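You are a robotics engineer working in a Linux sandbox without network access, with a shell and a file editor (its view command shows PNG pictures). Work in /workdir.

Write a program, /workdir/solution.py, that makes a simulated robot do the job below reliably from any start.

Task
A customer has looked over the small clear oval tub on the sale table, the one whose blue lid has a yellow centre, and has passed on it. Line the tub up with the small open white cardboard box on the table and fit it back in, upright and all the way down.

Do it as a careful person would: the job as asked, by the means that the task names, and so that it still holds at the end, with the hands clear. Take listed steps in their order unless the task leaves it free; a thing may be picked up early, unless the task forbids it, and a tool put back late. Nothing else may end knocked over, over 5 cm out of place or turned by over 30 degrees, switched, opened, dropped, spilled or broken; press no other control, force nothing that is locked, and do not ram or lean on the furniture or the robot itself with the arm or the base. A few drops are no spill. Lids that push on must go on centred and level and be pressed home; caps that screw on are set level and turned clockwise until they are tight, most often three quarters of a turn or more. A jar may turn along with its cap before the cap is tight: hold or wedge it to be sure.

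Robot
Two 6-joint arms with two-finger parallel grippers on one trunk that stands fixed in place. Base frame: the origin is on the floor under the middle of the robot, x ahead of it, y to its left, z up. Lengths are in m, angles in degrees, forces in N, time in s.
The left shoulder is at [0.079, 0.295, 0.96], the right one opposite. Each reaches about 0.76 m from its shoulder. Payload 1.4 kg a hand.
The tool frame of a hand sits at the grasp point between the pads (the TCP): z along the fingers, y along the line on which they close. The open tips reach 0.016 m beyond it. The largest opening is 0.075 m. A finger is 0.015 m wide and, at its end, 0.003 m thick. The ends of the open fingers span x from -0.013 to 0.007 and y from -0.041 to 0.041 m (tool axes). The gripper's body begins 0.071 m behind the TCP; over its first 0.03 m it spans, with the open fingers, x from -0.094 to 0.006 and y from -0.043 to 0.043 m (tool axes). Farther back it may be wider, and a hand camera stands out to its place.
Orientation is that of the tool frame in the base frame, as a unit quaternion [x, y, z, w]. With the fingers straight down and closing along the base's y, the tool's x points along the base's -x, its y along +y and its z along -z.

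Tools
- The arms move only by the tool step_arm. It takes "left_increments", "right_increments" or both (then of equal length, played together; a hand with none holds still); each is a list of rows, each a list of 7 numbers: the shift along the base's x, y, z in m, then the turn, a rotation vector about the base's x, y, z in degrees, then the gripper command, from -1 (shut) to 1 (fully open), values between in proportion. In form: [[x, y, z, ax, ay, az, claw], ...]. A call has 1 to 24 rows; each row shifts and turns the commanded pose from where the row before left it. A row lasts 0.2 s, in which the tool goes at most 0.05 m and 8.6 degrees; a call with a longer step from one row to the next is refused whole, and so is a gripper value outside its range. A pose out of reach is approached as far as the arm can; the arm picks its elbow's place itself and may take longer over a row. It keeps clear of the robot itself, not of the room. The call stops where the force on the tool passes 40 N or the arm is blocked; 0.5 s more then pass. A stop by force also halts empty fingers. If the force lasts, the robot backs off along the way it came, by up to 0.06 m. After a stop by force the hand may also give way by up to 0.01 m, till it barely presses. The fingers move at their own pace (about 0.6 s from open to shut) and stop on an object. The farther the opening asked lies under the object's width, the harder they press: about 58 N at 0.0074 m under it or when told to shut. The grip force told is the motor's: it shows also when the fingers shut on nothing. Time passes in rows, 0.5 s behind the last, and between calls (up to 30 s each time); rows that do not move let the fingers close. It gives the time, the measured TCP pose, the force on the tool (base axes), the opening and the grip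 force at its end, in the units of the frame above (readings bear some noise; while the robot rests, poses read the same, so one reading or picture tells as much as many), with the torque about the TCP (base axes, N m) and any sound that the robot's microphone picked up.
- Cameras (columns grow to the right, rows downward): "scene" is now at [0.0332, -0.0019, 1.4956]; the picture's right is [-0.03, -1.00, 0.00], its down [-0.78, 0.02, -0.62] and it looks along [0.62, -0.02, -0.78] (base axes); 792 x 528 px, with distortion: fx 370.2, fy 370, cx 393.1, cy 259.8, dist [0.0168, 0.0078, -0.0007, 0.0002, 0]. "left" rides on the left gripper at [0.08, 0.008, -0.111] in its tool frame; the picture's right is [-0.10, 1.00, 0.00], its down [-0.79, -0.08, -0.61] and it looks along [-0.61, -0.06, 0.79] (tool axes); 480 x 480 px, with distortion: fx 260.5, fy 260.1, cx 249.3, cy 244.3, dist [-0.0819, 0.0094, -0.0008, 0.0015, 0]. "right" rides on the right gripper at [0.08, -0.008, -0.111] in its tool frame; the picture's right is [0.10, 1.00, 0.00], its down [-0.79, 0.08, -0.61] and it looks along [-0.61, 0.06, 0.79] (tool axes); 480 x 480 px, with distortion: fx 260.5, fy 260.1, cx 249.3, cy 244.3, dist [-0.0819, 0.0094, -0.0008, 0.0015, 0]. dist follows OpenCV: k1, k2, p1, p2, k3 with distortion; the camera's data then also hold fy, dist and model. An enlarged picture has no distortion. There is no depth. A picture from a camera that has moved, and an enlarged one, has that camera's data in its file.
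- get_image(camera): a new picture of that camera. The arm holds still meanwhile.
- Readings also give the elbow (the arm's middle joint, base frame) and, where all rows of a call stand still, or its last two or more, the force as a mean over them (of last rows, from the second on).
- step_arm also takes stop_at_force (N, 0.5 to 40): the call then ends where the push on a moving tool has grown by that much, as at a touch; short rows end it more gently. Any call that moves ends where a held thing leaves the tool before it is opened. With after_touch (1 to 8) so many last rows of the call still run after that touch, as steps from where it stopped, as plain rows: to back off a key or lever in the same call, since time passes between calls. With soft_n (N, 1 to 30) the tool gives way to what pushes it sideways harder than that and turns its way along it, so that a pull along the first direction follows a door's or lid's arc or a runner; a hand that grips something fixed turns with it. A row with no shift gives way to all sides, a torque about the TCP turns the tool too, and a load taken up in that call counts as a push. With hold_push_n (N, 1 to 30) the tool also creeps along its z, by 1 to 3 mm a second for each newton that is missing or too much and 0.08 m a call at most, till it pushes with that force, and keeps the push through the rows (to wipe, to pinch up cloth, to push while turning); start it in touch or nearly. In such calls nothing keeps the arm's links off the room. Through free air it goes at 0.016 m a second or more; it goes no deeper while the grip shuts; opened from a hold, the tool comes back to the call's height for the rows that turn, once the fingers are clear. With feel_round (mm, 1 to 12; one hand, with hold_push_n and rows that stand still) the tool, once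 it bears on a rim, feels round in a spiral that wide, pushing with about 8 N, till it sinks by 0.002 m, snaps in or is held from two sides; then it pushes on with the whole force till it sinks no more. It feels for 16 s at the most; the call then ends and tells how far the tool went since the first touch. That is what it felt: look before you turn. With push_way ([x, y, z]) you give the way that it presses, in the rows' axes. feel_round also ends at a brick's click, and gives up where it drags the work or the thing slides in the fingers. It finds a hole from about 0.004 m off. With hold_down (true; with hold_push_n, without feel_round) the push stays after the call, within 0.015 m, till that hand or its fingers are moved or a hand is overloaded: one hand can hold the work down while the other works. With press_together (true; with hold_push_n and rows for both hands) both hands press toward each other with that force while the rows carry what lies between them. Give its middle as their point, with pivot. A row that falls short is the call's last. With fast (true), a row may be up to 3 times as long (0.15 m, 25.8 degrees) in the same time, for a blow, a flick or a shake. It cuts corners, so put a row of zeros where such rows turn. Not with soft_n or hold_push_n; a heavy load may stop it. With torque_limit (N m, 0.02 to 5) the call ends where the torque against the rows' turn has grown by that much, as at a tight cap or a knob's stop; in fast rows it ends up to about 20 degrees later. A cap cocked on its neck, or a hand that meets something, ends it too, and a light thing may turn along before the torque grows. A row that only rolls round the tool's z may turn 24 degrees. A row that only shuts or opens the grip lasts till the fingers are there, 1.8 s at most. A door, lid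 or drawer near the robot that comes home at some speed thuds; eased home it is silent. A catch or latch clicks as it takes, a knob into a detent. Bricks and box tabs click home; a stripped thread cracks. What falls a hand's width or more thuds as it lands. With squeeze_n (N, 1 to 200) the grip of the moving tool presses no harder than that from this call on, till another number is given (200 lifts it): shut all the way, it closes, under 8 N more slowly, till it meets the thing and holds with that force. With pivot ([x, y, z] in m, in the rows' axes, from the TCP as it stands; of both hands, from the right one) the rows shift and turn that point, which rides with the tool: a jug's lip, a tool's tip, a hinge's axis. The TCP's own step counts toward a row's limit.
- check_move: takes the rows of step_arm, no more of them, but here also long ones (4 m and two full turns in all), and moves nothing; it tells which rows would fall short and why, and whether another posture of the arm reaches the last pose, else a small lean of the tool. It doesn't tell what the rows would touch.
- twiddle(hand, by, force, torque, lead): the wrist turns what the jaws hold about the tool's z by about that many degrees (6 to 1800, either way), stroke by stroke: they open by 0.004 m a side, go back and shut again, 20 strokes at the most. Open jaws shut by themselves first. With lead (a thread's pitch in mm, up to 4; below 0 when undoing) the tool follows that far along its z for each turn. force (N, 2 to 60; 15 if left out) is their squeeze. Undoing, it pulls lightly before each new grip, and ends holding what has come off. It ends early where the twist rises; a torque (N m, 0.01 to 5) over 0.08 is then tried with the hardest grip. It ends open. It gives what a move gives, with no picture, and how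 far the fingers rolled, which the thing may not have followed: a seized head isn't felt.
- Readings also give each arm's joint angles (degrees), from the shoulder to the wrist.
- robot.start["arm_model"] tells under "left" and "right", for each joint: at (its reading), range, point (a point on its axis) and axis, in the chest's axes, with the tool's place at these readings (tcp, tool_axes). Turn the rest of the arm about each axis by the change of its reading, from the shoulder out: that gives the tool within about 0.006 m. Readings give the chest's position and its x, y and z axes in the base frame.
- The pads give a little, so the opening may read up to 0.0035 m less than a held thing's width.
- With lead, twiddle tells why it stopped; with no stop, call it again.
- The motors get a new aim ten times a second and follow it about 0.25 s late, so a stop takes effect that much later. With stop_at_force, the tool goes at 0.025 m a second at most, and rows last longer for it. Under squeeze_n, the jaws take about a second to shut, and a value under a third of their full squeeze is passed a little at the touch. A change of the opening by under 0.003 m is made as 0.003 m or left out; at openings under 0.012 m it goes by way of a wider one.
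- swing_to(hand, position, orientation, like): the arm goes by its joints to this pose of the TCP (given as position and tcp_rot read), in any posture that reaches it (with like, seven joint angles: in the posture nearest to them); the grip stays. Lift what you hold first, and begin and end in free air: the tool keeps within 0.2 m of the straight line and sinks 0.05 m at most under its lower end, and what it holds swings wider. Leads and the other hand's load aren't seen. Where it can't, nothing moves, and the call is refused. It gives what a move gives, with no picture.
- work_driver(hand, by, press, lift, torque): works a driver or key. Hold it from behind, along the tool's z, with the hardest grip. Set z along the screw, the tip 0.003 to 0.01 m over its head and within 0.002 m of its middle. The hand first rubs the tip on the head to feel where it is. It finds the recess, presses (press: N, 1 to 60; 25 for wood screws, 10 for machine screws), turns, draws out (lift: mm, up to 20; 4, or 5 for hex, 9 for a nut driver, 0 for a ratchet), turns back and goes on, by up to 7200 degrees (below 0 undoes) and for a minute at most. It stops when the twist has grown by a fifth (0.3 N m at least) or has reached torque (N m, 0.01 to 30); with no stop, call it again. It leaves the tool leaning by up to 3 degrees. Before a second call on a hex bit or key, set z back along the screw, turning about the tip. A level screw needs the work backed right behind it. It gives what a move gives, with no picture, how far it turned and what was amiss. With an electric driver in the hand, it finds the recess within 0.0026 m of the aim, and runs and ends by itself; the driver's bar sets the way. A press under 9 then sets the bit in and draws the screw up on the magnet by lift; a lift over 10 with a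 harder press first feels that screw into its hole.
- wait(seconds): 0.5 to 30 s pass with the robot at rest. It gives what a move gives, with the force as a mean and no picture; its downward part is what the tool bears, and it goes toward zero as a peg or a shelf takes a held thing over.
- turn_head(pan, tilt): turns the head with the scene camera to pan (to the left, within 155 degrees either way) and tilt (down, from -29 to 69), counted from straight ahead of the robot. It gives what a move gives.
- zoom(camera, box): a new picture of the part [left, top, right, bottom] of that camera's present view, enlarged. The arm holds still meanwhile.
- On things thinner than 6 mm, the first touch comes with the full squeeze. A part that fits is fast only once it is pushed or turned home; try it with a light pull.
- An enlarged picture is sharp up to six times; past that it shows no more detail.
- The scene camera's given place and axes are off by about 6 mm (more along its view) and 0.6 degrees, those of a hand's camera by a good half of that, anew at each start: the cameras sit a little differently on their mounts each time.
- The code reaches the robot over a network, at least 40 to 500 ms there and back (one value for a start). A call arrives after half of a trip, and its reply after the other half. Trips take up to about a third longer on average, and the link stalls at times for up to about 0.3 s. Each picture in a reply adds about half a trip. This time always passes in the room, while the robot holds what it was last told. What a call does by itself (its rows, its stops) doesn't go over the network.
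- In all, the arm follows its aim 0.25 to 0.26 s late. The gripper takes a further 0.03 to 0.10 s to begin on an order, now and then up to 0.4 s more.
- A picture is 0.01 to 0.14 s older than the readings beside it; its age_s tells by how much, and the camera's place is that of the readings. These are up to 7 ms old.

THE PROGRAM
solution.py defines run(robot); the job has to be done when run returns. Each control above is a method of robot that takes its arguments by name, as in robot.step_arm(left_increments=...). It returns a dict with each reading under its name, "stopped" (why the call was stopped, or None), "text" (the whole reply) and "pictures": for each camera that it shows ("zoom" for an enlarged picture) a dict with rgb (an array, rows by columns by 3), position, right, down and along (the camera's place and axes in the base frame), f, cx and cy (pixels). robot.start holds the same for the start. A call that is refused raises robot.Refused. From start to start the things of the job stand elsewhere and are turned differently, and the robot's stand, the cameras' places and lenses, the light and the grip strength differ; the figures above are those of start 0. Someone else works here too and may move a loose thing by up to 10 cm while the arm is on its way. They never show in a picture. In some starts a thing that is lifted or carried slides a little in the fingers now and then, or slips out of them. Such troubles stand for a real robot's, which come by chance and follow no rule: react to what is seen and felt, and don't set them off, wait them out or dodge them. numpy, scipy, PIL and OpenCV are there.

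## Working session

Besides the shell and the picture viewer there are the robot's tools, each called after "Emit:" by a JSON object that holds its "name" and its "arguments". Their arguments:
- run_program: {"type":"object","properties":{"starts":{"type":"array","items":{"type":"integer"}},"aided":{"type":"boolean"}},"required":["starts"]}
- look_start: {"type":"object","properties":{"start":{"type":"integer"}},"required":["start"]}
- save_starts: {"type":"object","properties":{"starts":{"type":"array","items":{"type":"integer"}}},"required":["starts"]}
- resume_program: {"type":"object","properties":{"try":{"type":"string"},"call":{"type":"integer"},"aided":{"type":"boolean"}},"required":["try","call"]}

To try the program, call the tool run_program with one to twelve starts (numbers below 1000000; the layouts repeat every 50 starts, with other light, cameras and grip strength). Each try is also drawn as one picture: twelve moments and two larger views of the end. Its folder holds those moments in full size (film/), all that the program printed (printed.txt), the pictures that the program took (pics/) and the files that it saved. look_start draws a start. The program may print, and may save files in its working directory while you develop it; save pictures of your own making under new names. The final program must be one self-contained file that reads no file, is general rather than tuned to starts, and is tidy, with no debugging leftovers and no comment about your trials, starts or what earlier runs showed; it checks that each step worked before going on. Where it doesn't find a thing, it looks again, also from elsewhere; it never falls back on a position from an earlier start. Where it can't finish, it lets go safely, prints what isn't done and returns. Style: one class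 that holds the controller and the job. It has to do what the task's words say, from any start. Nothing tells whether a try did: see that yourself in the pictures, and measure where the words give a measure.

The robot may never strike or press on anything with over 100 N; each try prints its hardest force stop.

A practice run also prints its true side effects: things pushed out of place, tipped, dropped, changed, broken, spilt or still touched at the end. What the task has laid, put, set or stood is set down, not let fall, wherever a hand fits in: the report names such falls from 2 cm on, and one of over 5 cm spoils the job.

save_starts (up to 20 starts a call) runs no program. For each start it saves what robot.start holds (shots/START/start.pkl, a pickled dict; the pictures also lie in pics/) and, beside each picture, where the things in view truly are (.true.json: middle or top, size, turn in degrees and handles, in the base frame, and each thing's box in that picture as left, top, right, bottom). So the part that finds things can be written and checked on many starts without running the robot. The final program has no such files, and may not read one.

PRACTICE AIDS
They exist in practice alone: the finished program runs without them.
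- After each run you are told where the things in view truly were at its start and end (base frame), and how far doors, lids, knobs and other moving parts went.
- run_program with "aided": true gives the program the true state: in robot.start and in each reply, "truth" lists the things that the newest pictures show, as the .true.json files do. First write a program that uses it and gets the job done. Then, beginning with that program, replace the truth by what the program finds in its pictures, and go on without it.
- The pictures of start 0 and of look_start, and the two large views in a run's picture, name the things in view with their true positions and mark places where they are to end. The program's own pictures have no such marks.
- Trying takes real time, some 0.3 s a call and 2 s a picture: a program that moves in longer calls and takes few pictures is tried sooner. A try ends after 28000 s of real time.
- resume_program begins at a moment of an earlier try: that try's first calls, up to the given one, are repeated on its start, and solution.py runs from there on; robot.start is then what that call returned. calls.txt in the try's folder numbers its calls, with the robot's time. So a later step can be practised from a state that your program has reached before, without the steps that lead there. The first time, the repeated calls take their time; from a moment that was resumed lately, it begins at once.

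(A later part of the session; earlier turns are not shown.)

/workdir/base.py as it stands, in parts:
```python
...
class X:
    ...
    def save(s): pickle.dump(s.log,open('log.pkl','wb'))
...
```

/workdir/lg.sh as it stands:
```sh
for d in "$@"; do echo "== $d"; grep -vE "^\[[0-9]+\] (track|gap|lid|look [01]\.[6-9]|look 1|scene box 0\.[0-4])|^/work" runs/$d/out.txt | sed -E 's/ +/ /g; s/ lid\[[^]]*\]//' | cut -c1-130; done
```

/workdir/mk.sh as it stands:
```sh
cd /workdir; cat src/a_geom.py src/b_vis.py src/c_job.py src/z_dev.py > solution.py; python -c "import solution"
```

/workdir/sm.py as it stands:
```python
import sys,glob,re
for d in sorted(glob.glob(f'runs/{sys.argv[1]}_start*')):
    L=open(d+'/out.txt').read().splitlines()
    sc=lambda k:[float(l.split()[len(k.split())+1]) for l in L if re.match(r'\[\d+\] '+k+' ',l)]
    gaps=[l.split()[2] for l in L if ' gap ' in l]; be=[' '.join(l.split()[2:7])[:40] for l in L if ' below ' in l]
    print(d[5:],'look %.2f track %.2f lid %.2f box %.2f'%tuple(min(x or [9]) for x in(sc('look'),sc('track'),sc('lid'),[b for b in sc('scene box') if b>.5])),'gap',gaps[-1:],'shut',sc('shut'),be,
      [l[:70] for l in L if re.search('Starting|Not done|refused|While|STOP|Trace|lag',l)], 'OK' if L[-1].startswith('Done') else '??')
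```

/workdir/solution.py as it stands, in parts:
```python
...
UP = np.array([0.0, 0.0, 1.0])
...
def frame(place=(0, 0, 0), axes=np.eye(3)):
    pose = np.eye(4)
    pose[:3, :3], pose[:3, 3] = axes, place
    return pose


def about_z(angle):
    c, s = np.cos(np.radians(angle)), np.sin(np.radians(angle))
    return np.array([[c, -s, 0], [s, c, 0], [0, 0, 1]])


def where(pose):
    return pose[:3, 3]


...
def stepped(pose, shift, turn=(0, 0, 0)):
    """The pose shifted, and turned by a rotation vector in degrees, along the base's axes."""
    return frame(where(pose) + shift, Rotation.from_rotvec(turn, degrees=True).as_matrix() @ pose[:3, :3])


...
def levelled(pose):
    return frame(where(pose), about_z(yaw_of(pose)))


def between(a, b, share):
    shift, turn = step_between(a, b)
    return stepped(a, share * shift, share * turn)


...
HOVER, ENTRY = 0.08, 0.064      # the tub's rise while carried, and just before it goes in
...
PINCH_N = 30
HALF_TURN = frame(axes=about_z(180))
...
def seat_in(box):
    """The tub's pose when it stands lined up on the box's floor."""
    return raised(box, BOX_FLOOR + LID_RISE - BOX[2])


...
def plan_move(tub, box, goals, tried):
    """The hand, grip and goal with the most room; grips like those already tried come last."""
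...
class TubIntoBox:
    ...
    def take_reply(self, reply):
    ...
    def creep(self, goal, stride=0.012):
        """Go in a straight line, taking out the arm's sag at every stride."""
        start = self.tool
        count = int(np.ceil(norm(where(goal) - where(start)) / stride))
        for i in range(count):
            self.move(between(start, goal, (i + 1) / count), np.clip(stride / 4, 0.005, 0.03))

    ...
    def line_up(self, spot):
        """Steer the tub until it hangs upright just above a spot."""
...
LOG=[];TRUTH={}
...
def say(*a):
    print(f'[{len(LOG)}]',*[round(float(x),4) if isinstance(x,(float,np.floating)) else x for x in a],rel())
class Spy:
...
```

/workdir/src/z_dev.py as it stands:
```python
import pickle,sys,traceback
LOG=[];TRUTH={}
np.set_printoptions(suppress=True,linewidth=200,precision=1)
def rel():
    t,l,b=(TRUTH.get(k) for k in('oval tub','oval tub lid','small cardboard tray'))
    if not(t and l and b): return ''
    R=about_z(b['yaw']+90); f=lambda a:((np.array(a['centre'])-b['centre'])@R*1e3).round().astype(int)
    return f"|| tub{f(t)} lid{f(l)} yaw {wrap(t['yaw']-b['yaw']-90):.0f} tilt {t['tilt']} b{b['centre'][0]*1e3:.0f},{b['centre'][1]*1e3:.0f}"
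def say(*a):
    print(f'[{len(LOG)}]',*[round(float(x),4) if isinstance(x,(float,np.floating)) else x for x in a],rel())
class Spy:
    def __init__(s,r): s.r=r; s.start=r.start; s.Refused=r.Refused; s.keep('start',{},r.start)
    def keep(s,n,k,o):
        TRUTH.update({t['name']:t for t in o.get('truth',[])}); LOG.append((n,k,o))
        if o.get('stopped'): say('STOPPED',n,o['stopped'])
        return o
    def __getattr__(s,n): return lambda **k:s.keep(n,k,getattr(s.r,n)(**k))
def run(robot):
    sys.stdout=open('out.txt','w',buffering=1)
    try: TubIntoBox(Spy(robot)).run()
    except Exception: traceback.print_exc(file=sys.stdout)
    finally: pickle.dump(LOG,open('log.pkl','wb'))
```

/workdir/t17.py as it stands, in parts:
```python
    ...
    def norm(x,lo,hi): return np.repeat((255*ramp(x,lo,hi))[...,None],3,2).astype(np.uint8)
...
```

Emit:
{"name": "run_program", "arguments": {"starts": [101,102,103,104,105,106]}}

```text
start 101: the program ran to its end; ended at 119 s after 100 calls; force stops 0; side effects: none; picture: runs/019_start101/film.png
truly, at the start (base frame, m): oval tub middle [0.608, 0.202, 0.85], turned 83.0 degrees; white box top [0.559, 0.005, 0.804], turned 22.0 degrees; oval tub lid middle [0.608, 0.202, 0.896], turned 83.0 degrees; small cardboard tray middle [0.559, 0.005, 0.827], turned 22.0 degrees
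truly, at the end (base frame, m): oval tub middle [0.561, 0.004, 0.854], turned 110.0 degrees; white box top [0.559, 0.005, 0.804], turned 22.0 degrees
truly, parts that move: kitchen scale tare button slides from 0 (shut) to 2 (open) mm: -0 at the start, -0 to -0 on the way, -0 at the end; pepper-labeled shaker flap turns from 0 (shut) to 120 (open) degrees: -0 at the start, -0 to -0 on the way, -0 at the end; scale power switch slides from 0 (shut) to 8 (open) mm: 0 at the start, 0 to 0 on the way, 0 at the end; salt-labeled shaker flap turns from 0 (shut) to 120 (open) degrees: -0 at the start, -0 to -0 on the way, -0 at the end

start 102: the program ran to its end; ended at 87 s after 99 calls; force stops 0; side effects: none; picture: runs/019_start102/film.png
truly, at the start (base frame, m): oval tub middle [0.676, 0.228, 0.85], turned 155.0 degrees; white box top [0.613, 0.054, 0.804], turned 176.0 degrees; small cardboard tray middle [0.613, 0.054, 0.827], turned 176.0 degrees
truly, at the end (base frame, m): oval tub middle [0.615, 0.056, 0.854], turned 88.0 degrees; white box top [0.613, 0.054, 0.804], turned 176.0 degrees
truly, parts that move: scale power switch slides from 0 (shut) to 8 (open) mm: 0 at the start, 0 to 0 on the way, 0 at the end; kitchen scale tare button slides from 0 (shut) to 2 (open) mm: -0 at the start, -0 to -0 on the way, -0 at the end; pepper-labeled shaker flap turns from 0 (shut) to 120 (open) degrees: -0 at the start, -0 to -0 on the way, -0 at the end; salt-labeled shaker flap turns from 0 (shut) to 120 (open) degrees: -0 at the start, -0 to -0 on the way, -0 at the end; dial turns from 0 (shut) to 355 (open) degrees: 0 at the start, 0 to 0 on the way, 0 at the end

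start 103: the program ran to its end; ended at 79 s after 84 calls; force stops 0; side effects: none; picture: runs/019_start103/film.png
truly, at the start (base frame, m): oval tub middle [0.538, 0.176, 0.85], turned 1.0 degrees; white box top [0.535, -0.034, 0.804], turned -39.0 degrees; small cardboard tray middle [0.535, -0.034, 0.827], turned -39.0 degrees; oval tub lid middle [0.538, 0.176, 0.896], turned 1.0 degrees
truly, at the end (base frame, m): oval tub middle [0.536, -0.035, 0.854], turned 52.0 degrees; white box top [0.535, -0.034, 0.804], turned -39.0 degrees; oval tub lid middle [0.536, -0.035, 0.9], turned 52.0 degrees
truly, parts that move: kitchen scale tare button slides from 0 (shut) to 2 (open) mm: -0 at the start, -0 to -0 on the way, -0 at the end; pepper-labeled shaker flap turns from 0 (shut) to 120 (open) degrees: -0 at the start, -0 to -0 on the way, -0 at the end; scale power switch slides from 0 (shut) to 8 (open) mm: 0 at the start, 0 to 0 on the way, 0 at the end; salt-labeled shaker flap turns from 0 (shut) to 120 (open) degrees: -0 at the start, -0 to -0 on the way, -0 at the end

start 104: the program ran to its end; ended at 82 s after 78 calls; force stops 0; side effects: none; picture: runs/019_start104/film.png
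truly, at the start (base frame, m): oval tub middle [0.669, 0.065, 0.85], turned -54.0 degrees; white box top [0.594, -0.11, 0.804], turned -79.0 degrees; small cardboard tray middle [0.594, -0.11, 0.827], turned -79.0 degrees; oval tub lid middle [0.669, 0.065, 0.896], turned -54.0 degrees
truly, at the end (base frame, m): oval tub middle [0.594, -0.114, 0.854], turned 12.0 degrees; white box top [0.594, -0.11, 0.804], turned -79.0 degrees; oval tub lid middle [0.594, -0.114, 0.9], turned 12.0 degrees
truly, parts that move: pepper-labeled shaker flap turns from 0 (shut) to 120 (open) degrees: -0 at the start, -0 to -0 on the way, -0 at the end; salt-labeled shaker flap turns from 0 (shut) to 120 (open) degrees: -0 at the start, -0 to -0 on the way, -0 at the end; kitchen scale tare button slides from 0 (shut) to 2 (open) mm: -0 at the start, -0 to -0 on the way, -0 at the end; scale power switch slides from 0 (shut) to 8 (open) mm: 0 at the start, 0 to 0 on the way, 0 at the end; dial turns from 0 (shut) to 355 (open) degrees: 0 at the start, 0 to 0 on the way, 0 at the end

start 105: the program ran to its end; ended at 93 s after 91 calls; force stops 0; side effects: none; picture: runs/019_start105/film.png
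truly, at the start (base frame, m): oval tub middle [0.635, 0.224, 0.85], turned -123.0 degrees; small cardboard tray middle [0.581, -0.208, 0.827], turned -28.0 degrees
truly, at the end (base frame, m): oval tub middle [0.58, -0.207, 0.854], turned -118.0 degrees; white box top [0.581, -0.208, 0.804], turned -28.0 degrees; oval tub lid middle [0.58, -0.207, 0.9], turned -118.0 degrees; small cardboard tray middle [0.581, -0.208, 0.827], turned -28.0 degrees
truly, parts that move: pepper-labeled shaker flap turns from 0 (shut) to 120 (open) degrees: -0 at the start, -0 to -0 on the way, -0 at the end; kitchen scale tare button slides from 0 (shut) to 2 (open) mm: -0 at the start, -0 to -0 on the way, -0 at the end; salt-labeled shaker flap turns from 0 (shut) to 120 (open) degrees: -0 at the start, -0 to -0 on the way, -0 at the end; scale power switch slides from 0 (shut) to 8 (open) mm: 0 at the start, 0 to 0 on the way, 0 at the end

start 106: the program ran to its end; ended at 128 s after 99 calls; force stops 0; side effects: none; picture: runs/019_start106/film.png
truly, at the start (base frame, m): oval tub middle [0.618, 0.157, 0.85], turned 143.0 degrees; white box top [0.59, 0.001, 0.804], turned -90.0 degrees; oval tub lid middle [0.618, 0.157, 0.896], turned 143.0 degrees; small cardboard tray middle [0.59, 0.001, 0.827], turned -90.0 degrees
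truly, at the end (base frame, m): oval tub middle [0.595, 0.001, 0.854], turned -180.0 degrees; white box top [0.59, 0.001, 0.804], turned -90.0 degrees
truly, parts that move: kitchen scale tare button slides from 0 (shut) to 2 (open) mm: -0 at the start, -0 to -0 on the way, -0 at the end; pepper-labeled shaker flap turns from 0 (shut) to 120 (open) degrees: -0 at the start, -0 to -0 on the way, -0 at the end; salt-labeled shaker flap turns from 0 (shut) to 120 (open) degrees: -0 at the start, -0 to -0 on the way, -0 at the end; scale power switch slides from 0 (shut) to 8 (open) mm: 0 at the start, 0 to 0 on the way, 0 at the end
```

```bash
cd /workdir && python sm.py 019; sh lg.sh 019_start101 019_start106
```

```text
019_start101 look 1.00 track 0.87 lid 0.98 box 0.78 gap ['-0.003'] shut [0.0153] ['0.8156 0.7594 [ 0.5 -0.3'] [] OK
019_start102 look 1.00 track 0.83 lid 0.98 box 0.83 gap ['-0.0'] shut [0.0155] ['0.68 0.849 [-2.5 -1.3 1.5]'] [] OK
019_start103 look 1.00 track 0.77 lid 0.97 box 0.81 gap ['-0.0'] shut [0.0154] ['0.7005 0.7888 [ 4.3 -2.1'] [] OK
019_start104 look 0.97 track 0.80 lid 0.96 box 0.78 gap ['-0.0'] shut [0.0153] ['0.9371 0.7455 [2.6 2.6 1.1]'] [] OK
019_start105 look 0.96 track 0.73 lid 0.96 box 0.81 gap ['0.003'] shut [0.0154] ['0.6401 0.7616 [ 1.4 -5.3'] [] OK
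019_start106 look 0.96 track 0.77 lid 1.00 box 0.78 gap ['-0.003'] shut [0.0154] ['0.9058 0.4111 [0.5 2.8 2.'] [] OK
== 019_start101
[6] scene tub 1.0 [605.2 209.8 919.5] 83.0383 0.3334 
[7] scene box 0.8585 [559.6 15.6 847. ] 111.7718 
[7] plan right True 0.0265 114.0101 
[59] shut 0.0153 
[75] below 0.8156 0.7594 [ 0.5 -0.3 2.5] [ 1.2 -2.4 -3.7] 
[100] scene tub 0.9817 [559.5 14.4 919.5] -70.3857 0.7799 
[101] scene box 0.7809 [559.6 15.6 847.1] 111.7539 
[101] end 
Done: the tub stands lined up in the box.
== 019_start106
[6] scene tub 1.0 [615.4 153.5 906.7] -37.6772 0.4982 
[7] scene box 0.8409 [585.9 -0.5 838.4] -0.183 
[7] plan left True 0.0218 -148.649 
[58] shut 0.0154 
[72] below 0.9058 0.4111 [0.5 2.8 2. ] [ 0.8 -0.2 -0.2] 
[99] scene tub 0.9899 [590. -0.9 911.3] -0.4614 0.669 
[100] scene box 0.7831 [583.8 -0.5 842. ] -0.2011 
[100] end 
Done: the tub stands lined up in the box.
```

View /workdir/runs/019_start106/film.png

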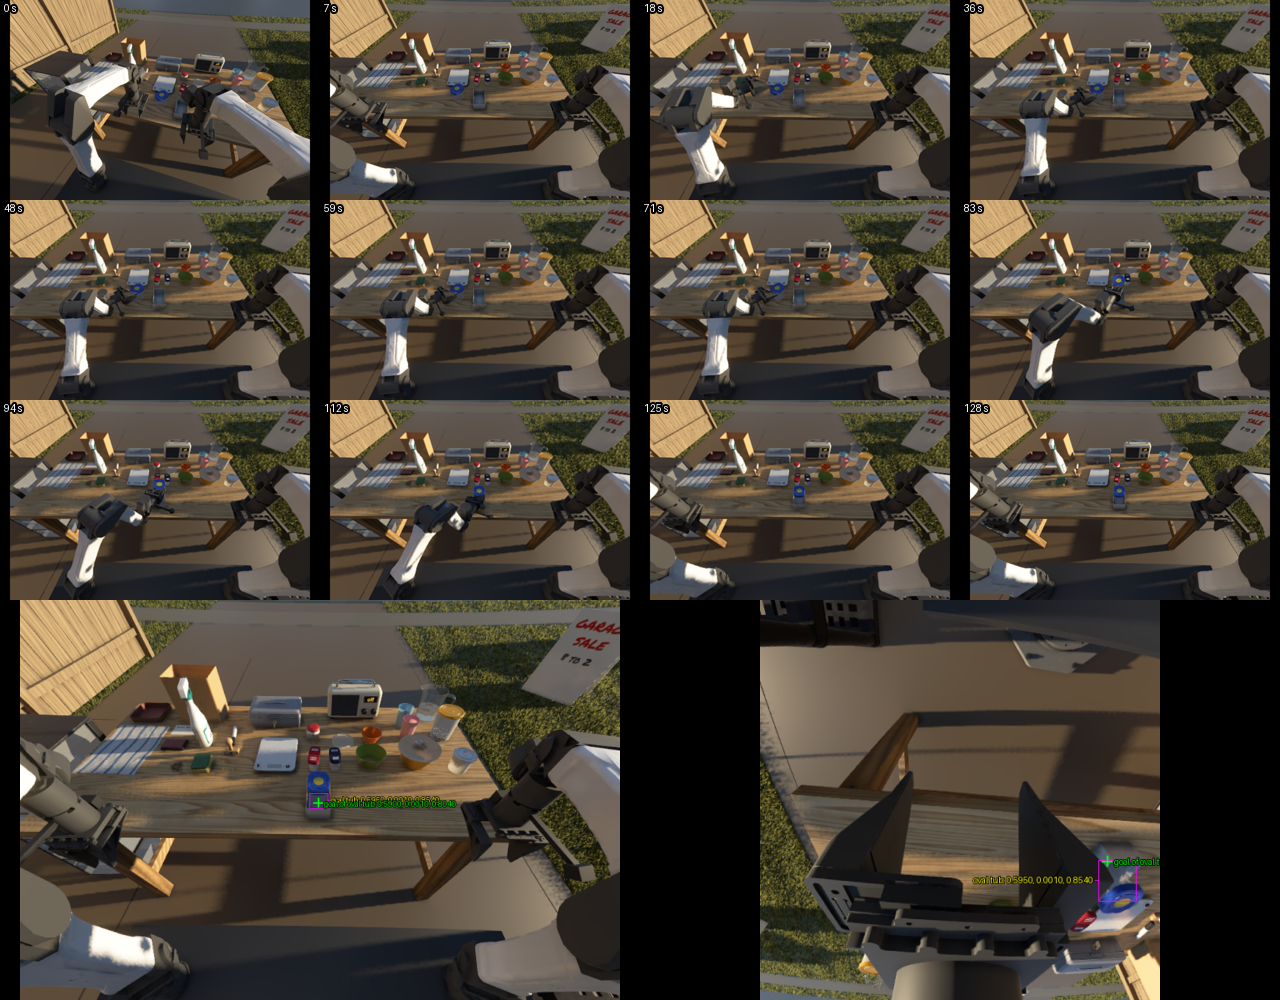

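```bash
cd /workdir && cat > src/y_test.py <<'EOF'
import os
_plan_job=plan_job
STATE={'stage':False}
def plan_job(tub,box,tried):
    if STATE['stage']:
        STATE['stage']=False
        seats=[seat_in(box),seat_in(box)@HALF_TURN]; plan=None
        for dx, dy, turn in product((0, 0.05, -0.05), (0, 0.06, -0.06), (45, -45, 0)):
            spot = stepped(levelled(tub), [dx, dy, 0], turn * UP)
            if plan is None and 0.5 < spot[0, 3] < 0.67 and norm((where(spot) - where(box))[:2]) > 0.16:
                plan = plan_move(spot, box, seats, []) and plan_move(tub, box, [spot], tried)
        say('FAKE stage',None if plan is None else where(plan.goal)*1e3)
        if plan is not None: return plan
    return _plan_job(tub,box,tried)
class Test(TubIntoBox):
    mode=None; used=False
    def survey(s):
        tub=super().survey()
        if not s.used and s.mode[0] in('box','tub'):
            s.used=True; say('FAKE',s.mode)
            if s.mode[0]=='box': s.box=stepped(s.box,[*s.mode[1:3],0],s.mode[3]*UP)
            else: tub=stepped(tub,[*s.mode[1:3],0],s.mode[3]*UP)
        if not s.used and s.mode[0]=='stage':
            s.used=True; STATE['stage']=True
        return tub
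    def carry_over(s,spot):
        if not s.used and s.mode[0] in('drop','loose'):
            s.used=True; say('FAKE',s.mode)
            s.creep(between(s.carried,stepped(spot,HOVER*UP),s.mode[1])@s.grip,.07)
            if s.mode[0]=='drop':
                s.robot.step_arm(**{s.hand+'_increments':[[0]*6+[s.mode[2]/.0375-1]]*4})
            else: s.robot.step_arm(**{s.hand+'_increments':[[0]*6+[-1]]*5},squeeze_n=s.mode[2])
            s.take_reply(s.robot.step_arm(**{s.hand+'_increments':[[0]*6+[-1]]*4},squeeze_n=PINCH_N))
        super().carry_over(spot)
    def lower(s,spot):
        if not s.used and s.mode[0]=='back':
            s.used=True; say('FAKE',s.mode); raise RuntimeError('fake')
        if not s.used and s.mode[0]=='crooked':
            s.used=True; say('FAKE',s.mode)
            spot=spot@frame(s.mode[2],about_z(s.mode[1])); s.line_up(spot)
        return super().lower(spot)
    def overviews(s):
        for i,v in enumerate(super().overviews()):
            if s.mode[0]=='blind' and i<s.mode[1] and not s.used: continue
            if s.mode[0]=='blind': s.used=True
            yield v
def run(robot):
    sys.stdout=open('out.txt','w',buffering=1); print(os.getcwd())
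    n=int(os.getcwd().split('start')[-1].split('/')[0]) if 'start' in os.getcwd() else None
    Test.mode=MODES.get(n,('none',))
    try: Test(Spy(robot)).run()
    except Exception: traceback.print_exc(file=sys.stdout)
    finally: pickle.dump(LOG,open('log.pkl','wb'))
EOF
sh mk.sh; cat src/y_test.py >> solution.py; echo "MODES={107:('stage',),108:('stage',),109:('back',),110:('back',),111:('crooked',9,(0,0,0)),112:('crooked',-9,(.02,0,0)),113:('crooked',0,(0,.012,0)),114:('crooked',14,(0,0,0))}" >> solution.py; python -c "import solution"
```

```text
(no output)
```

Emit:
{"name": "run_program", "arguments": {"starts": [107,108,109,110,111,112,113,114], "aided": true}}

```text
start 107: the program ran to its end; ended at 194 s after 188 calls; force stops 0; side effects: none; picture: runs/020_start107/film.png
truly, at the start (base frame, m): oval tub middle [0.508, 0.266, 0.85], turned -109.0 degrees; white box top [0.526, -0.023, 0.804], turned -85.0 degrees; small cardboard tray middle [0.526, -0.023, 0.827], turned -85.0 degrees; oval tub lid middle [0.508, 0.266, 0.896], turned -109.0 degrees
truly, at the end (base frame, m): oval tub middle [0.527, -0.024, 0.854], turned 5.0 degrees; white box top [0.526, -0.023, 0.804], turned -85.0 degrees; oval tub lid middle [0.527, -0.024, 0.9], turned 5.0 degrees
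truly, parts that move: kitchen scale tare button slides from 0 (shut) to 2 (open) mm: -0 at the start, -0 to -0 on the way, -0 at the end; pepper-labeled shaker flap turns from 0 (shut) to 120 (open) degrees: -0 at the start, -0 to -0 on the way, -0 at the end; scale power switch slides from 0 (shut) to 8 (open) mm: 0 at the start, 0 to 0 on the way, 0 at the end; salt-labeled shaker flap turns from 0 (shut) to 120 (open) degrees: -0 at the start, -0 to -0 on the way, -0 at the end

start 108: the program ran to its end; ended at 179 s after 199 calls; force stops 0; side effects: none; picture: runs/020_start108/film.png
truly, at the start (base frame, m): oval tub middle [0.588, 0.094, 0.85], turned -76.0 degrees; oval tub lid middle [0.588, 0.094, 0.896], turned -76.0 degrees; small cardboard tray middle [0.609, -0.193, 0.827], turned -166.0 degrees
truly, at the end (base frame, m): oval tub middle [0.611, -0.193, 0.854], turned -75.0 degrees; white box top [0.609, -0.193, 0.804], turned -166.0 degrees; oval tub lid middle [0.611, -0.193, 0.9], turned -75.0 degrees; small cardboard tray middle [0.609, -0.193, 0.827], turned -166.0 degrees
truly, parts that move: kitchen scale tare button slides from 0 (shut) to 2 (open) mm: -0 at the start, -0 to -0 on the way, -0 at the end; pepper-labeled shaker flap turns from 0 (shut) to 120 (open) degrees: -0 at the start, -0 to -0 on the way, -0 at the end; salt-labeled shaker flap turns from 0 (shut) to 120 (open) degrees: -0 at the start, -0 to -0 on the way, -0 at the end; scale power switch slides from 0 (shut) to 8 (open) mm: 0 at the start, 0 to 0 on the way, 0 at the end

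start 109: the program ran to its end; ended at 229 s after 203 calls; force stops 0; side effects: none; picture: runs/020_start109/film.png
truly, at the start (base frame, m): oval tub middle [0.682, 0.056, 0.85], turned -80.0 degrees; white box top [0.544, -0.098, 0.804], turned -174.0 degrees; small cardboard tray middle [0.544, -0.098, 0.827], turned -174.0 degrees; oval tub lid middle [0.682, 0.056, 0.896], turned -80.0 degrees
truly, at the end (base frame, m): oval tub middle [0.543, -0.098, 0.854], turned -84.0 degrees; white box top [0.544, -0.098, 0.804], turned -174.0 degrees; oval tub lid middle [0.543, -0.098, 0.9], turned -84.0 degrees; small cardboard tray middle [0.544, -0.098, 0.827], turned -174.0 degrees
truly, parts that move: kitchen scale tare button slides from 0 (shut) to 2 (open) mm: -0 at the start, -0 to -0 on the way, -0 at the end; pepper-labeled shaker flap turns from 0 (shut) to 120 (open) degrees: -0 at the start, -0 to -0 on the way, -0 at the end; salt-labeled shaker flap turns from 0 (shut) to 120 (open) degrees: -0 at the start, -0 to -0 on the way, -0 at the end; scale power switch slides from 0 (shut) to 8 (open) mm: 0 at the start, 0 to 0 on the way, 0 at the end; dial turns from 0 (shut) to 355 (open) degrees: 0 at the start, 0 to 0 on the way, 0 at the end

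start 110: the program ran to its end; ended at 262 s after 195 calls; force stops 0; side effects: none; picture: runs/020_start110/film.png
truly, at the start (base frame, m): oval tub middle [0.527, 0.172, 0.85], turned 50.0 degrees; white box top [0.565, -0.101, 0.804], turned -103.0 degrees; small cardboard tray middle [0.565, -0.101, 0.827], turned -103.0 degrees; oval tub lid middle [0.527, 0.172, 0.896], turned 50.0 degrees
truly, at the end (base frame, m): oval tub middle [0.565, -0.099, 0.854], turned -12.0 degrees; white box top [0.565, -0.101, 0.804], turned -103.0 degrees; oval tub lid middle [0.565, -0.099, 0.9], turned -12.0 degrees
truly, parts that move: kitchen scale tare button slides from 0 (shut) to 2 (open) mm: -0 at the start, -0 to -0 on the way, -0 at the end; pepper-labeled shaker flap turns from 0 (shut) to 120 (open) degrees: -0 at the start, -0 to -0 on the way, -0 at the end; scale power switch slides from 0 (shut) to 8 (open) mm: 0 at the start, 0 to 0 on the way, 0 at the end; salt-labeled shaker flap turns from 0 (shut) to 120 (open) degrees: -0 at the start, -0 to -0 on the way, -0 at the end

start 111: the program ran to its end; ended at 263 s after 230 calls; force stops 0; side effects: none; picture: runs/020_start111/film.png
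truly, at the start (base frame, m): oval tub middle [0.614, 0.106, 0.85], turned -120.0 degrees; white box top [0.584, -0.148, 0.804], turned 61.0 degrees; oval tub lid middle [0.614, 0.106, 0.896], turned -120.0 degrees; small cardboard tray middle [0.584, -0.148, 0.827], turned 61.0 degrees
truly, at the end (base frame, m): oval tub middle [0.582, -0.149, 0.854], turned 150.0 degrees; white box top [0.584, -0.148, 0.804], turned 60.0 degrees; oval tub lid middle [0.582, -0.149, 0.9], turned 150.0 degrees; small cardboard tray middle [0.584, -0.148, 0.827], turned 60.0 degrees
truly, parts that move: pepper-labeled shaker flap turns from 0 (shut) to 120 (open) degrees: -0 at the start, -0 to -0 on the way, -0 at the end; kitchen scale tare button slides from 0 (shut) to 2 (open) mm: -0 at the start, -0 to -0 on the way, -0 at the end; salt-labeled shaker flap turns from 0 (shut) to 120 (open) degrees: -0 at the start, -0 to -0 on the way, -0 at the end; scale power switch slides from 0 (shut) to 8 (open) mm: 0 at the start, 0 to 0 on the way, 0 at the end; dial turns from 0 (shut) to 355 (open) degrees: 0 at the start, 0 to 0 on the way, 0 at the end

start 112: the program ran to its end; ended at 196 s after 237 calls; force stops 0; side effects: none; picture: runs/020_start112/film.png
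truly, at the start (base frame, m): oval tub middle [0.644, 0.056, 0.85], turned -11.0 degrees; white box top [0.643, -0.207, 0.804], turned 46.0 degrees; oval tub lid middle [0.644, 0.056, 0.896], turned -11.0 degrees; small cardboard tray middle [0.643, -0.207, 0.827], turned 46.0 degrees
truly, at the end (base frame, m): oval tub middle [0.643, -0.208, 0.854], turned -44.0 degrees; white box top [0.643, -0.207, 0.804], turned 46.0 degrees; oval tub lid middle [0.643, -0.208, 0.9], turned -44.0 degrees
truly, parts that move: kitchen scale tare button slides from 0 (shut) to 2 (open) mm: -0 at the start, -0 to -0 on the way, -0 at the end; pepper-labeled shaker flap turns from 0 (shut) to 120 (open) degrees: -0 at the start, -0 to -0 on the way, -0 at the end; salt-labeled shaker flap turns from 0 (shut) to 120 (open) degrees: -0 at the start, -0 to -0 on the way, -0 at the end; scale power switch slides from 0 (shut) to 8 (open) mm: 0 at the start, 0 to 0 on the way, 0 at the end; dial turns from 0 (shut) to 355 (open) degrees: 0 at the start, 0 to 0 on the way, 0 at the end

start 113: the program ran to its end; ended at 103 s after 116 calls; force stops 0; side effects: none; picture: runs/020_start113/film.png
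truly, at the start (base frame, m): oval tub middle [0.553, 0.162, 0.85], turned -13.0 degrees; white box top [0.561, -0.078, 0.804], turned -66.0 degrees; small cardboard tray middle [0.561, -0.078, 0.827], turned -66.0 degrees; oval tub lid middle [0.553, 0.162, 0.896], turned -13.0 degrees
truly, at the end (base frame, m): oval tub middle [0.558, -0.069, 0.854], turned 26.0 degrees; white box top [0.56, -0.076, 0.804], turned -65.0 degrees; oval tub lid middle [0.558, -0.069, 0.9], turned 26.0 degrees
truly, parts that move: pepper-labeled shaker flap turns from 0 (shut) to 120 (open) degrees: -0 at the start, -0 to -0 on the way, -0 at the end; kitchen scale tare button slides from 0 (shut) to 2 (open) mm: -0 at the start, -0 to -0 on the way, -0 at the end; scale power switch slides from 0 (shut) to 8 (open) mm: 0 at the start, 0 to 0 on the way, 0 at the end; salt-labeled shaker flap turns from 0 (shut) to 120 (open) degrees: -0 at the start, -0 to -0 on the way, -0 at the end

start 114: the program ran to its end; ended at 208 s after 232 calls; force stops 0; side effects: none; picture: runs/020_start114/film.png
truly, at the start (base frame, m): oval tub middle [0.723, 0.11, 0.85], turned -126.0 degrees; small cardboard tray middle [0.556, -0.104, 0.827], turned 179.0 degrees; oval tub lid middle [0.723, 0.11, 0.896], turned -126.0 degrees
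truly, at the end (base frame, m): oval tub middle [0.556, -0.102, 0.854], turned -91.0 degrees; white box top [0.557, -0.104, 0.804], turned 179.0 degrees; oval tub lid middle [0.556, -0.102, 0.9], turned -91.0 degrees; small cardboard tray middle [0.557, -0.104, 0.827], turned 179.0 degrees
truly, parts that move: pepper-labeled shaker flap turns from 0 (shut) to 120 (open) degrees: -0 at the start, -0 to -0 on the way, -0 at the end; salt-labeled shaker flap turns from 0 (shut) to 120 (open) degrees: -0 at the start, -0 to -0 on the way, -0 at the end; scale power switch slides from 0 (shut) to 8 (open) mm: 0 at the start, 0 to 0 on the way, 0 at the end; kitchen scale tare button slides from 0 (shut) to 2 (open) mm: -0 at the start, -0 to -0 on the way, -0 at the end; dial turns from 0 (shut) to 355 (open) degrees: 0 at the start, 0 to 0 on the way, 0 at the end
```

```bash
cd /workdir && sh lg.sh 020_start107 020_start109 020_start111 020_start112 020_start113 020_start114 | grep -v "scene box" | cut -c1-125
```

```text
== 020_start107
[6] scene tub 1.0 [511.2 261.1 904.7] 71.4936 0.6584 || tub[ 7 289 23] yaw 66 tilt 0 b526,-23
[7] FAKE stage [511.2 261.1 904.7] || tub[ 7 289 23] yaw 66 tilt 0 b526,-23
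[7] plan right False 0.0198 112.4653 || tub[ 7 289 23] yaw 66 tilt 0 b526,-23
[47] shut 0.0154 || tub[ 9 289 24] yaw 65 tilt 2 b526,-23
[89] scene tub 1.0 [511.8 260.7 905.1] 116.6655 0.6074 || tub[ 8 289 23] yaw -68 tilt 0 b526,-23
[90] plan right True 0.0028 107.6372 || tub[ 8 289 23] yaw -68 tilt 0 b526,-23
[143] shut 0.0154 || tub[ 12 286 23] yaw -70 tilt 0 b526,-23
[162] below 0.9099 0.8326 [-3.1 -2.4 0. ] [ 0.6 -0.7 -1.2] || tub[ 0 -2 91] yaw 0 tilt 0 b526,-23
[188] scene tub 0.9699 [529.7 -26. 910.6] -175.137 0.2959 || tub[ 1 -1 27] yaw 0 tilt 0 b526,-23
[189] end || tub[ 1 -1 27] yaw 0 tilt 0 b526,-23
Done: the tub stands lined up in the box.
== 020_start109
[6] scene tub 1.0 [676.1 48.1 900.9] 99.7947 0.7388 || tub[-139 153 23] yaw 4 tilt 0 b544,-98
[7] plan left True 0.0343 40.7664 || tub[-139 153 23] yaw 4 tilt 0 b544,-98
[59] shut 0.0156 || tub[-135 153 24] yaw 3 tilt 1 b544,-98
[73] below 0.7504 0.7032 [-3.3 -0.8 -0.3] [ 0.2 2.7 -0.7] || tub[ 1 2 92] yaw 0 tilt 1 b544,-98
[80] FAKE ('back',) || tub[ 1 -1 89] yaw 0 tilt 1 b544,-98
Starting over: fake.
[115] scene tub 1.0 [678.6 44.1 900.2] 98.4341 0.6928 || tub[-135 155 23] yaw 3 tilt 0 b544,-98
[116] plan left True 0.0305 -152.5376 || tub[-135 155 23] yaw 3 tilt 0 b544,-98
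[152] shut 0.0156 || tub[-132 159 23] yaw 2 tilt 0 b544,-98
[167] below 0.8243 0.7867 [-2.9 -4.7 -2. ] [-0.8 -0.3 -1.5] || tub[ 2 3 91] yaw 0 tilt 1 b544,-98
[203] scene tub 0.9947 [ 537.2 -104.7 907.2] 95.8306 0.5654 || tub[ 0 -1 27] yaw 0 tilt 0 b544,-98
[204] end || tub[ 0 -1 27] yaw 0 tilt 0 b544,-98
Done: the tub stands lined up in the box.
== 020_start111
[6] scene tub 1.0 [604.8 105.9 903.8] 60.0989 0.5419 || tub[ 97 -237 23] yaw 89 tilt 0 b584,-148
[7] plan left True 0.0308 111.0707 || tub[ 97 -237 23] yaw 89 tilt 0 b584,-148
[48] shut 0.0151 || tub[ 92 -237 23] yaw -90 tilt 0 b584,-148
[62] below 0.6777 0.6448 [ 0.3 -0.1 1.6] [-2.3 0.7 1.3] || tub[-1 0 91] yaw -1 tilt 1 b584,-148
[68] FAKE ('crooked', 9, (0, 0, 0)) || tub[ 0 -2 91] yaw 0 tilt 1 b584,-148
[95] scene tub 1.0 [ 576.1 -147. 908.2] -20.5242 0.4144 || tub[ 0 1 27] yaw 9 tilt 0 b584,-148
[96] plan left True 0.0007 60.4476 || tub[ 0 1 27] yaw 9 tilt 0 b584,-148
Starting over: the tub is not in front of the fingers.
[119] scene tub 1.0 [ 575.8 -146.9 908.6] -20.483 0.4458 || tub[ 0 1 27] yaw 9 tilt 0 b584,-148
[120] plan left True -0.0025 -121.4547 || tub[ 0 1 27] yaw 9 tilt 0 b584,-148
[189] shut 0.0151 || tub[-2 -1 27] yaw 8 tilt 0 b584,-148
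[200] below 0.9147 0.805 [1.3 1.6 3.6] [ 0. -1.2 -1. ] || tub[ 2 0 96] yaw 1 tilt 0 b584,-148
[230] scene tub 0.9592 [ 574.4 -146.4 908.6] 150.7139 0.3973 || tub[ 1 2 27] yaw 0 tilt 0 b584,-148
[231] end || tub[ 1 2 27] yaw 0 tilt 0 b584,-148
Done: the tub stands lined up in the box.
== 020_start112
[6] scene tub 1.0 [645. 66.7 881. ] -10.3844 1.0391 || tub[ 182 -190 23] yaw 33 tilt 0 b643,-207
[7] plan right True 0.0332 100.5874 || tub[ 182 -190 23] yaw 33 tilt 0 b643,-207
[73] shut 0.0152 || tub[ 176 -190 23] yaw 33 tilt 1 b643,-207
[88] below 0.9491 0.7982 [ 5.2 -2. -1.1] [-1.7 0.7 -0.1] || tub[ 0 1 92] yaw 0 tilt 1 b643,-207
[92] FAKE ('crooked', -9, (0.02, 0, 0)) || tub[ 1 0 93] yaw 1 tilt 1 b643,-207
[121] scene tub 1.0 [ 660.5 -204.3 884.3] -51.9513 0.7281 || tub[-18 -2 27] yaw -8 tilt 0 b643,-207
[122] plan right True 0.0189 -42.9231 || tub[-18 -2 27] yaw -8 tilt 0 b643,-207
[178] shut 0.0154 || tub[-14 -5 27] yaw -6 tilt 1 b643,-207
[189] below 0.8628 0.7136 [-3. 1.2 0.7] [2. 0.6 3.5] || tub[ 1 1 96] yaw 0 tilt 1 b643,-207
[219] scene tub 0.9932 [ 645.6 -195. 885. ] 135.957 0.7348 || tub[-1 1 27] yaw 0 tilt 0 b643,-207
[228] scene tub 0.9905 [ 640.6 -192.4 885.4] -44.1597 0.6943 || tub[-1 1 27] yaw 0 tilt 0 b643,-207
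[237] scene tub 0.9952 [ 647.2 -198.5 882.9] -44.1201 0.7647 || tub[-1 1 27] yaw 0 tilt 0 b643,-207
[238] end || tub[-1 1 27] yaw 0 tilt 0 b643,-207
Done: the tub stands lined up in the box.
== 020_start113
[6] scene tub 0.9937 [548.7 146.5 898.1] -12.5354 1.105 || tub[ 90 223 23] yaw -37 tilt 0 b561,-78
[7] plan right True 0.0226 128.4364 || tub[ 90 223 23] yaw -37 tilt 0 b561,-78
[70] shut 0.0155 || tub[ 92 221 23] yaw -37 tilt 1 b561,-78
[87] below 0.8891 0.6891 [ 4.2 0.3 -2.3] [-0.2 -1.3 0.1] || tub[ 0 -4 88] yaw 1 tilt 1 b561,-78
[90] FAKE ('crooked', 0, (0, 0.012, 0)) || tub[-3 -3 92] yaw 0 tilt 1 b561,-78
[116] scene tub 1.0 [554.2 -82.1 906.1] 26.1606 1.0453 || tub[ 1 7 27] yaw 1 tilt 0 b560,-76
[117] end || tub[ 1 7 27] yaw 1 tilt 0 b560,-76
Done: the tub stands lined up in the box.
== 020_start114
[6] scene tub 1.0 [720.8 108.9 907. ] 53.735 0.275 || tub[-217 163 23] yaw -35 tilt 0 b556,-104
[7] plan left True 0.0347 -147.2367 || tub[-217 163 23] yaw -35 tilt 0 b556,-104
[72] shut 0.0154 || tub[-216 166 24] yaw -34 tilt 2 b556,-104
[87] below 0.7996 0.5743 [1.4 1.3 3.8] [ 0. -0.6 4. ] || tub[ 1 1 92] yaw 1 tilt 1 b556,-104
[91] FAKE ('crooked', 14, (0, 0, 0)) || tub[ 1 0 90] yaw 0 tilt 1 b556,-104
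[132] scene tub 1.0 [ 558.1 -104.2 908.5] 102.9707 0.3573 || tub[ 1 3 27] yaw 14 tilt 0 b556,-104
[133] plan left True 0.0207 83.9424 || tub[ 1 3 27] yaw 14 tilt 0 b556,-104
[183] shut 0.0154 || tub[ 5 4 27] yaw 13 tilt 0 b557,-104
[194] below 0.788 0.7772 [-2.1 -1.6 0.8] [-0.7 -0.9 -1. ] || tub[ 0 0 96] yaw -1 tilt 1 b557,-104
[232] scene tub 0.9966 [ 554.9 -100.9 908.8] 88.7843 0.224 || tub[-2 -1 27] yaw 0 tilt 0 b557,-104
[233] end || tub[-2 -1 27] yaw 0 tilt 0 b557,-104
Done: the tub stands lined up in the box.
```

```bash
cd /workdir && tail -22 runs/020_start112/out.txt | cut -c1-90; for d in runs/018_start* runs/019_start* runs/020_start*; do echo -n "$(grep 'scene box' $d/out.txt | tail -1 | awk '{print $4}') "; done; echo; ls runs/020_start112/pics | tail -32 | tr '\n' ' '
```

```text
[199] lid 1.0 [-0.6 -0.1  0.8] [ 0.1 -0.1 -0. ] 0.0154 || tub[-1  2 74] lid[  0   3 120] y
[203] lid 1.0 [0.6 0.2 0.3] [ 0.2  0.1 -0.2] 0.0154 || tub[-1  1 53] lid[-1  2 99] yaw 0 t
[206] lid 1.0 [-0.2  0.4  0.3] [ 0.1  0.  -0.2] 0.0154 || tub[-1  1 38] lid[-1  2 84] yaw 
[209] lid 0.9942 [-0.3  0.2  0.2] [ 0.1 -0.1  0.1] 0.0154 || tub[-1  2 28] lid[-1  2 74] y
[219] scene tub 0.9932 [ 645.6 -195.   885. ] 135.957 0.7348 || tub[-1  1 27] lid[-1  1 73
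[220] scene box 0.5891 [ 646.  -194.2  812.2] -43.5742 || tub[-1  1 27] lid[-1  1 73] yaw 
[221] scene box 0.289 [802.1  86.  852.3] 90.1118 || tub[-1  1 27] lid[-1  1 73] yaw 0 til
[222] scene box 0.5682 [ 645.5 -194.   812.8] 136.48 || tub[-1  1 27] lid[-1  1 73] yaw 0 
[223] scene box 0.1547 [ 905.2 -162.9  821.9] 154.2211 || tub[-1  1 27] lid[-1  1 73] yaw 
[224] scene box 0.3276 [877.4 128.8 812.4] -0.0726 || tub[-1  1 27] lid[-1  1 73] yaw 0 ti
[225] scene box 0.588 [ 646.6 -194.4  811.5] 136.3813 || tub[-1  1 27] lid[-1  1 73] yaw 0
[228] scene tub 0.9905 [ 640.6 -192.4  885.4] -44.1597 0.6943 || tub[-1  1 27] lid[-1  1 7
[229] scene box 0.5979 [ 639.4 -191.1  814.2] -43.4397 || tub[-1  1 27] lid[-1  1 73] yaw 
[230] scene box 0.313 [793.6  91.1 854.3] 90.2608 || tub[-1  1 27] lid[-1  1 73] yaw 0 til
[231] scene box 0.1637 [407.  596.1 787.9] 1.2477 || tub[-1  1 27] lid[-1  1 73] yaw 0 til
[232] scene box 0.5957 [ 639.1 -191.   814.6] 136.5425 || tub[-1  1 27] lid[-1  1 73] yaw 
[233] scene box 0.1867 [ 882.  -138.7  812.4] -4.8261 || tub[-1  1 27] lid[-1  1 73] yaw 0
[234] scene box 0.5862 [ 639.5 -191.1  814.1] -43.4688 || tub[-1  1 27] lid[-1  1 73] yaw 
[237] scene tub 0.9952 [ 647.2 -198.5  882.9] -44.1201 0.7647 || tub[-1  1 27] lid[-1  1 7
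[238] scene box 0.6076 [ 648.5 -197.6  809.1] -43.6792 || tub[-1  1 27] lid[-1  1 73] yaw 
[238] end || tub[-1  1 27] lid[-1  1 73] yaw 0 tilt 0 b643,-207
Done: the tub stands lined up in the box.
0.736 0.7659 0.891 0.8953 0.833 0.8228 0.918 0.8509 0.8509 0.8492 0.7792 0.9424 0.7809 0.8309 0.8128 0.7802 0.8128 0.7831 0.8978 0.8228 0.8386 0.8625 0.826 0.6076 0.8198 0.9865 
248_zoom.json 248_zoom.png 249_zoom.json 249_zoom.png 250_zoom.json 250_zoom.png 251_zoom.json 251_zoom.png 252_zoom.json 252_zoom.png 254_scene.json 254_scene.png 255_zoom.json 255_zoom.png 256_zoom.json 256_zoom.png 257_zoom.json 257_zoom.png 258_zoom.json 258_zoom.png 259_zoom.json 259_zoom.png 260_zoom.json 260_zoom.png 261_zoom.json 261_zoom.png 263_scene.json 263_scene.png 264_zoom.json 264_zoom.png 265_zoom.json 265_zoom.png 
```

```bash
cd /workdir && python -c "
from PIL import Image
ims=[Image.open(f'runs/020_start112/pics/{n}').convert('RGB').resize((660,440)) for n in ('254_scene.png','256_zoom.png')]
o=Image.new('RGB',(1320,440)); [o.paste(i,(660*k,0)) for k,i in enumerate(ims)]; o.save('v/e112.png')"
```

```text
(no output)
```

View /workdir/v/e112.png

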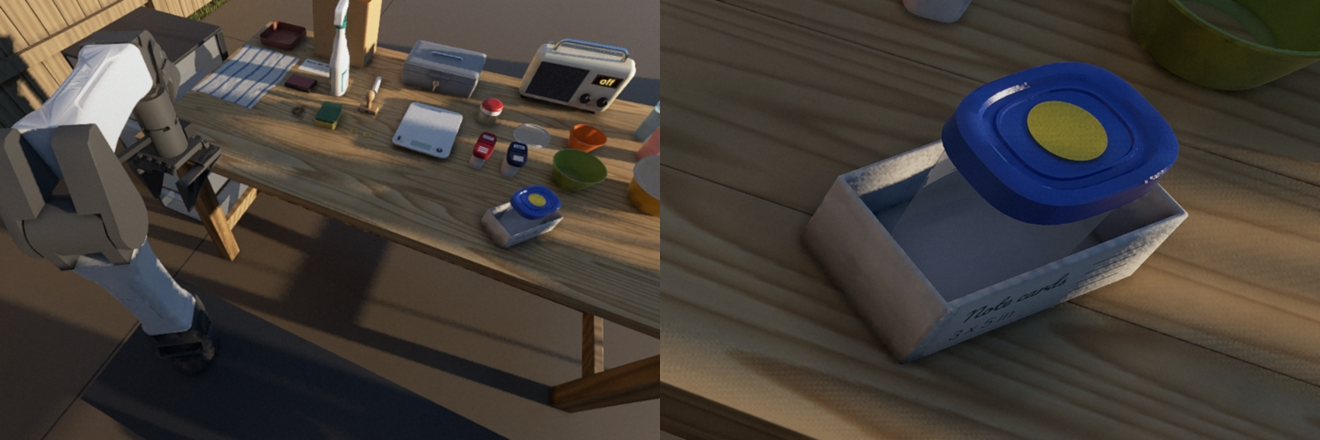

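```bash
cd /workdir && cat runs/01[5-9]_start*/out.txt runs/020_start*/out.txt | grep 'scene box' | awk '{print $4}' | sort -n | awk '$1<0.72' | tr '\n' ' '; echo; ls shots | tr '\n' ' '; head -30 t38.py; ls -t t*.py | head -5
```

```text
0.1163 0.1547 0.1637 0.1867 0.289 0.313 0.3276 0.3653 0.5682 0.5862 0.588 0.5891 0.5957 0.5979 0.6064 0.6076 0.6559 0.7112 
0 1 10 11 12 13 14 15 16 17 18 19 2 20 21 22 23 24 25 26 27 28 29 3 4 5 6 7 8 9 from solution import *
from reach import layout
import time
for s in range(30):
    t,b=layout(s)
    if not(t and b): continue
    tub=frame([*t['centre'][:2],.896],about_z(t['yaw'])); box=frame(b['centre'],about_z(b['yaw']+90)); t0=time.time()
    p=plan_job(tub,box,[]); dt=time.time()-t0
    f=lambda O:max(footprint(q@p.grip,O)[:,0].max() for q in (tub,p.goal))
    sl=min(carry_slack(p.hand,p.pick,p.goal@p.grip),reach_slack(p.hand,p.pick),reach_slack(p.hand,look_pose(p.pick)))
    q=plan_job(stepped(seat_in(box),[0,0,0],[0,0,12]),box,[])
    print(s,p.hand[0],[round(1e3*x) for x in (p.merit,sl,box_gap(footprint(p.pick,BODY_OUTLINE),box),f(BODY_OUTLINE),f(REAR_OUTLINE))],round(dt,2),q and round(1e3*box_gap(footprint(q.pick,BODY_OUTLINE),box)),end=' | ')
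t33.py
t38.py
t37.py
t36.py
t35.py
```

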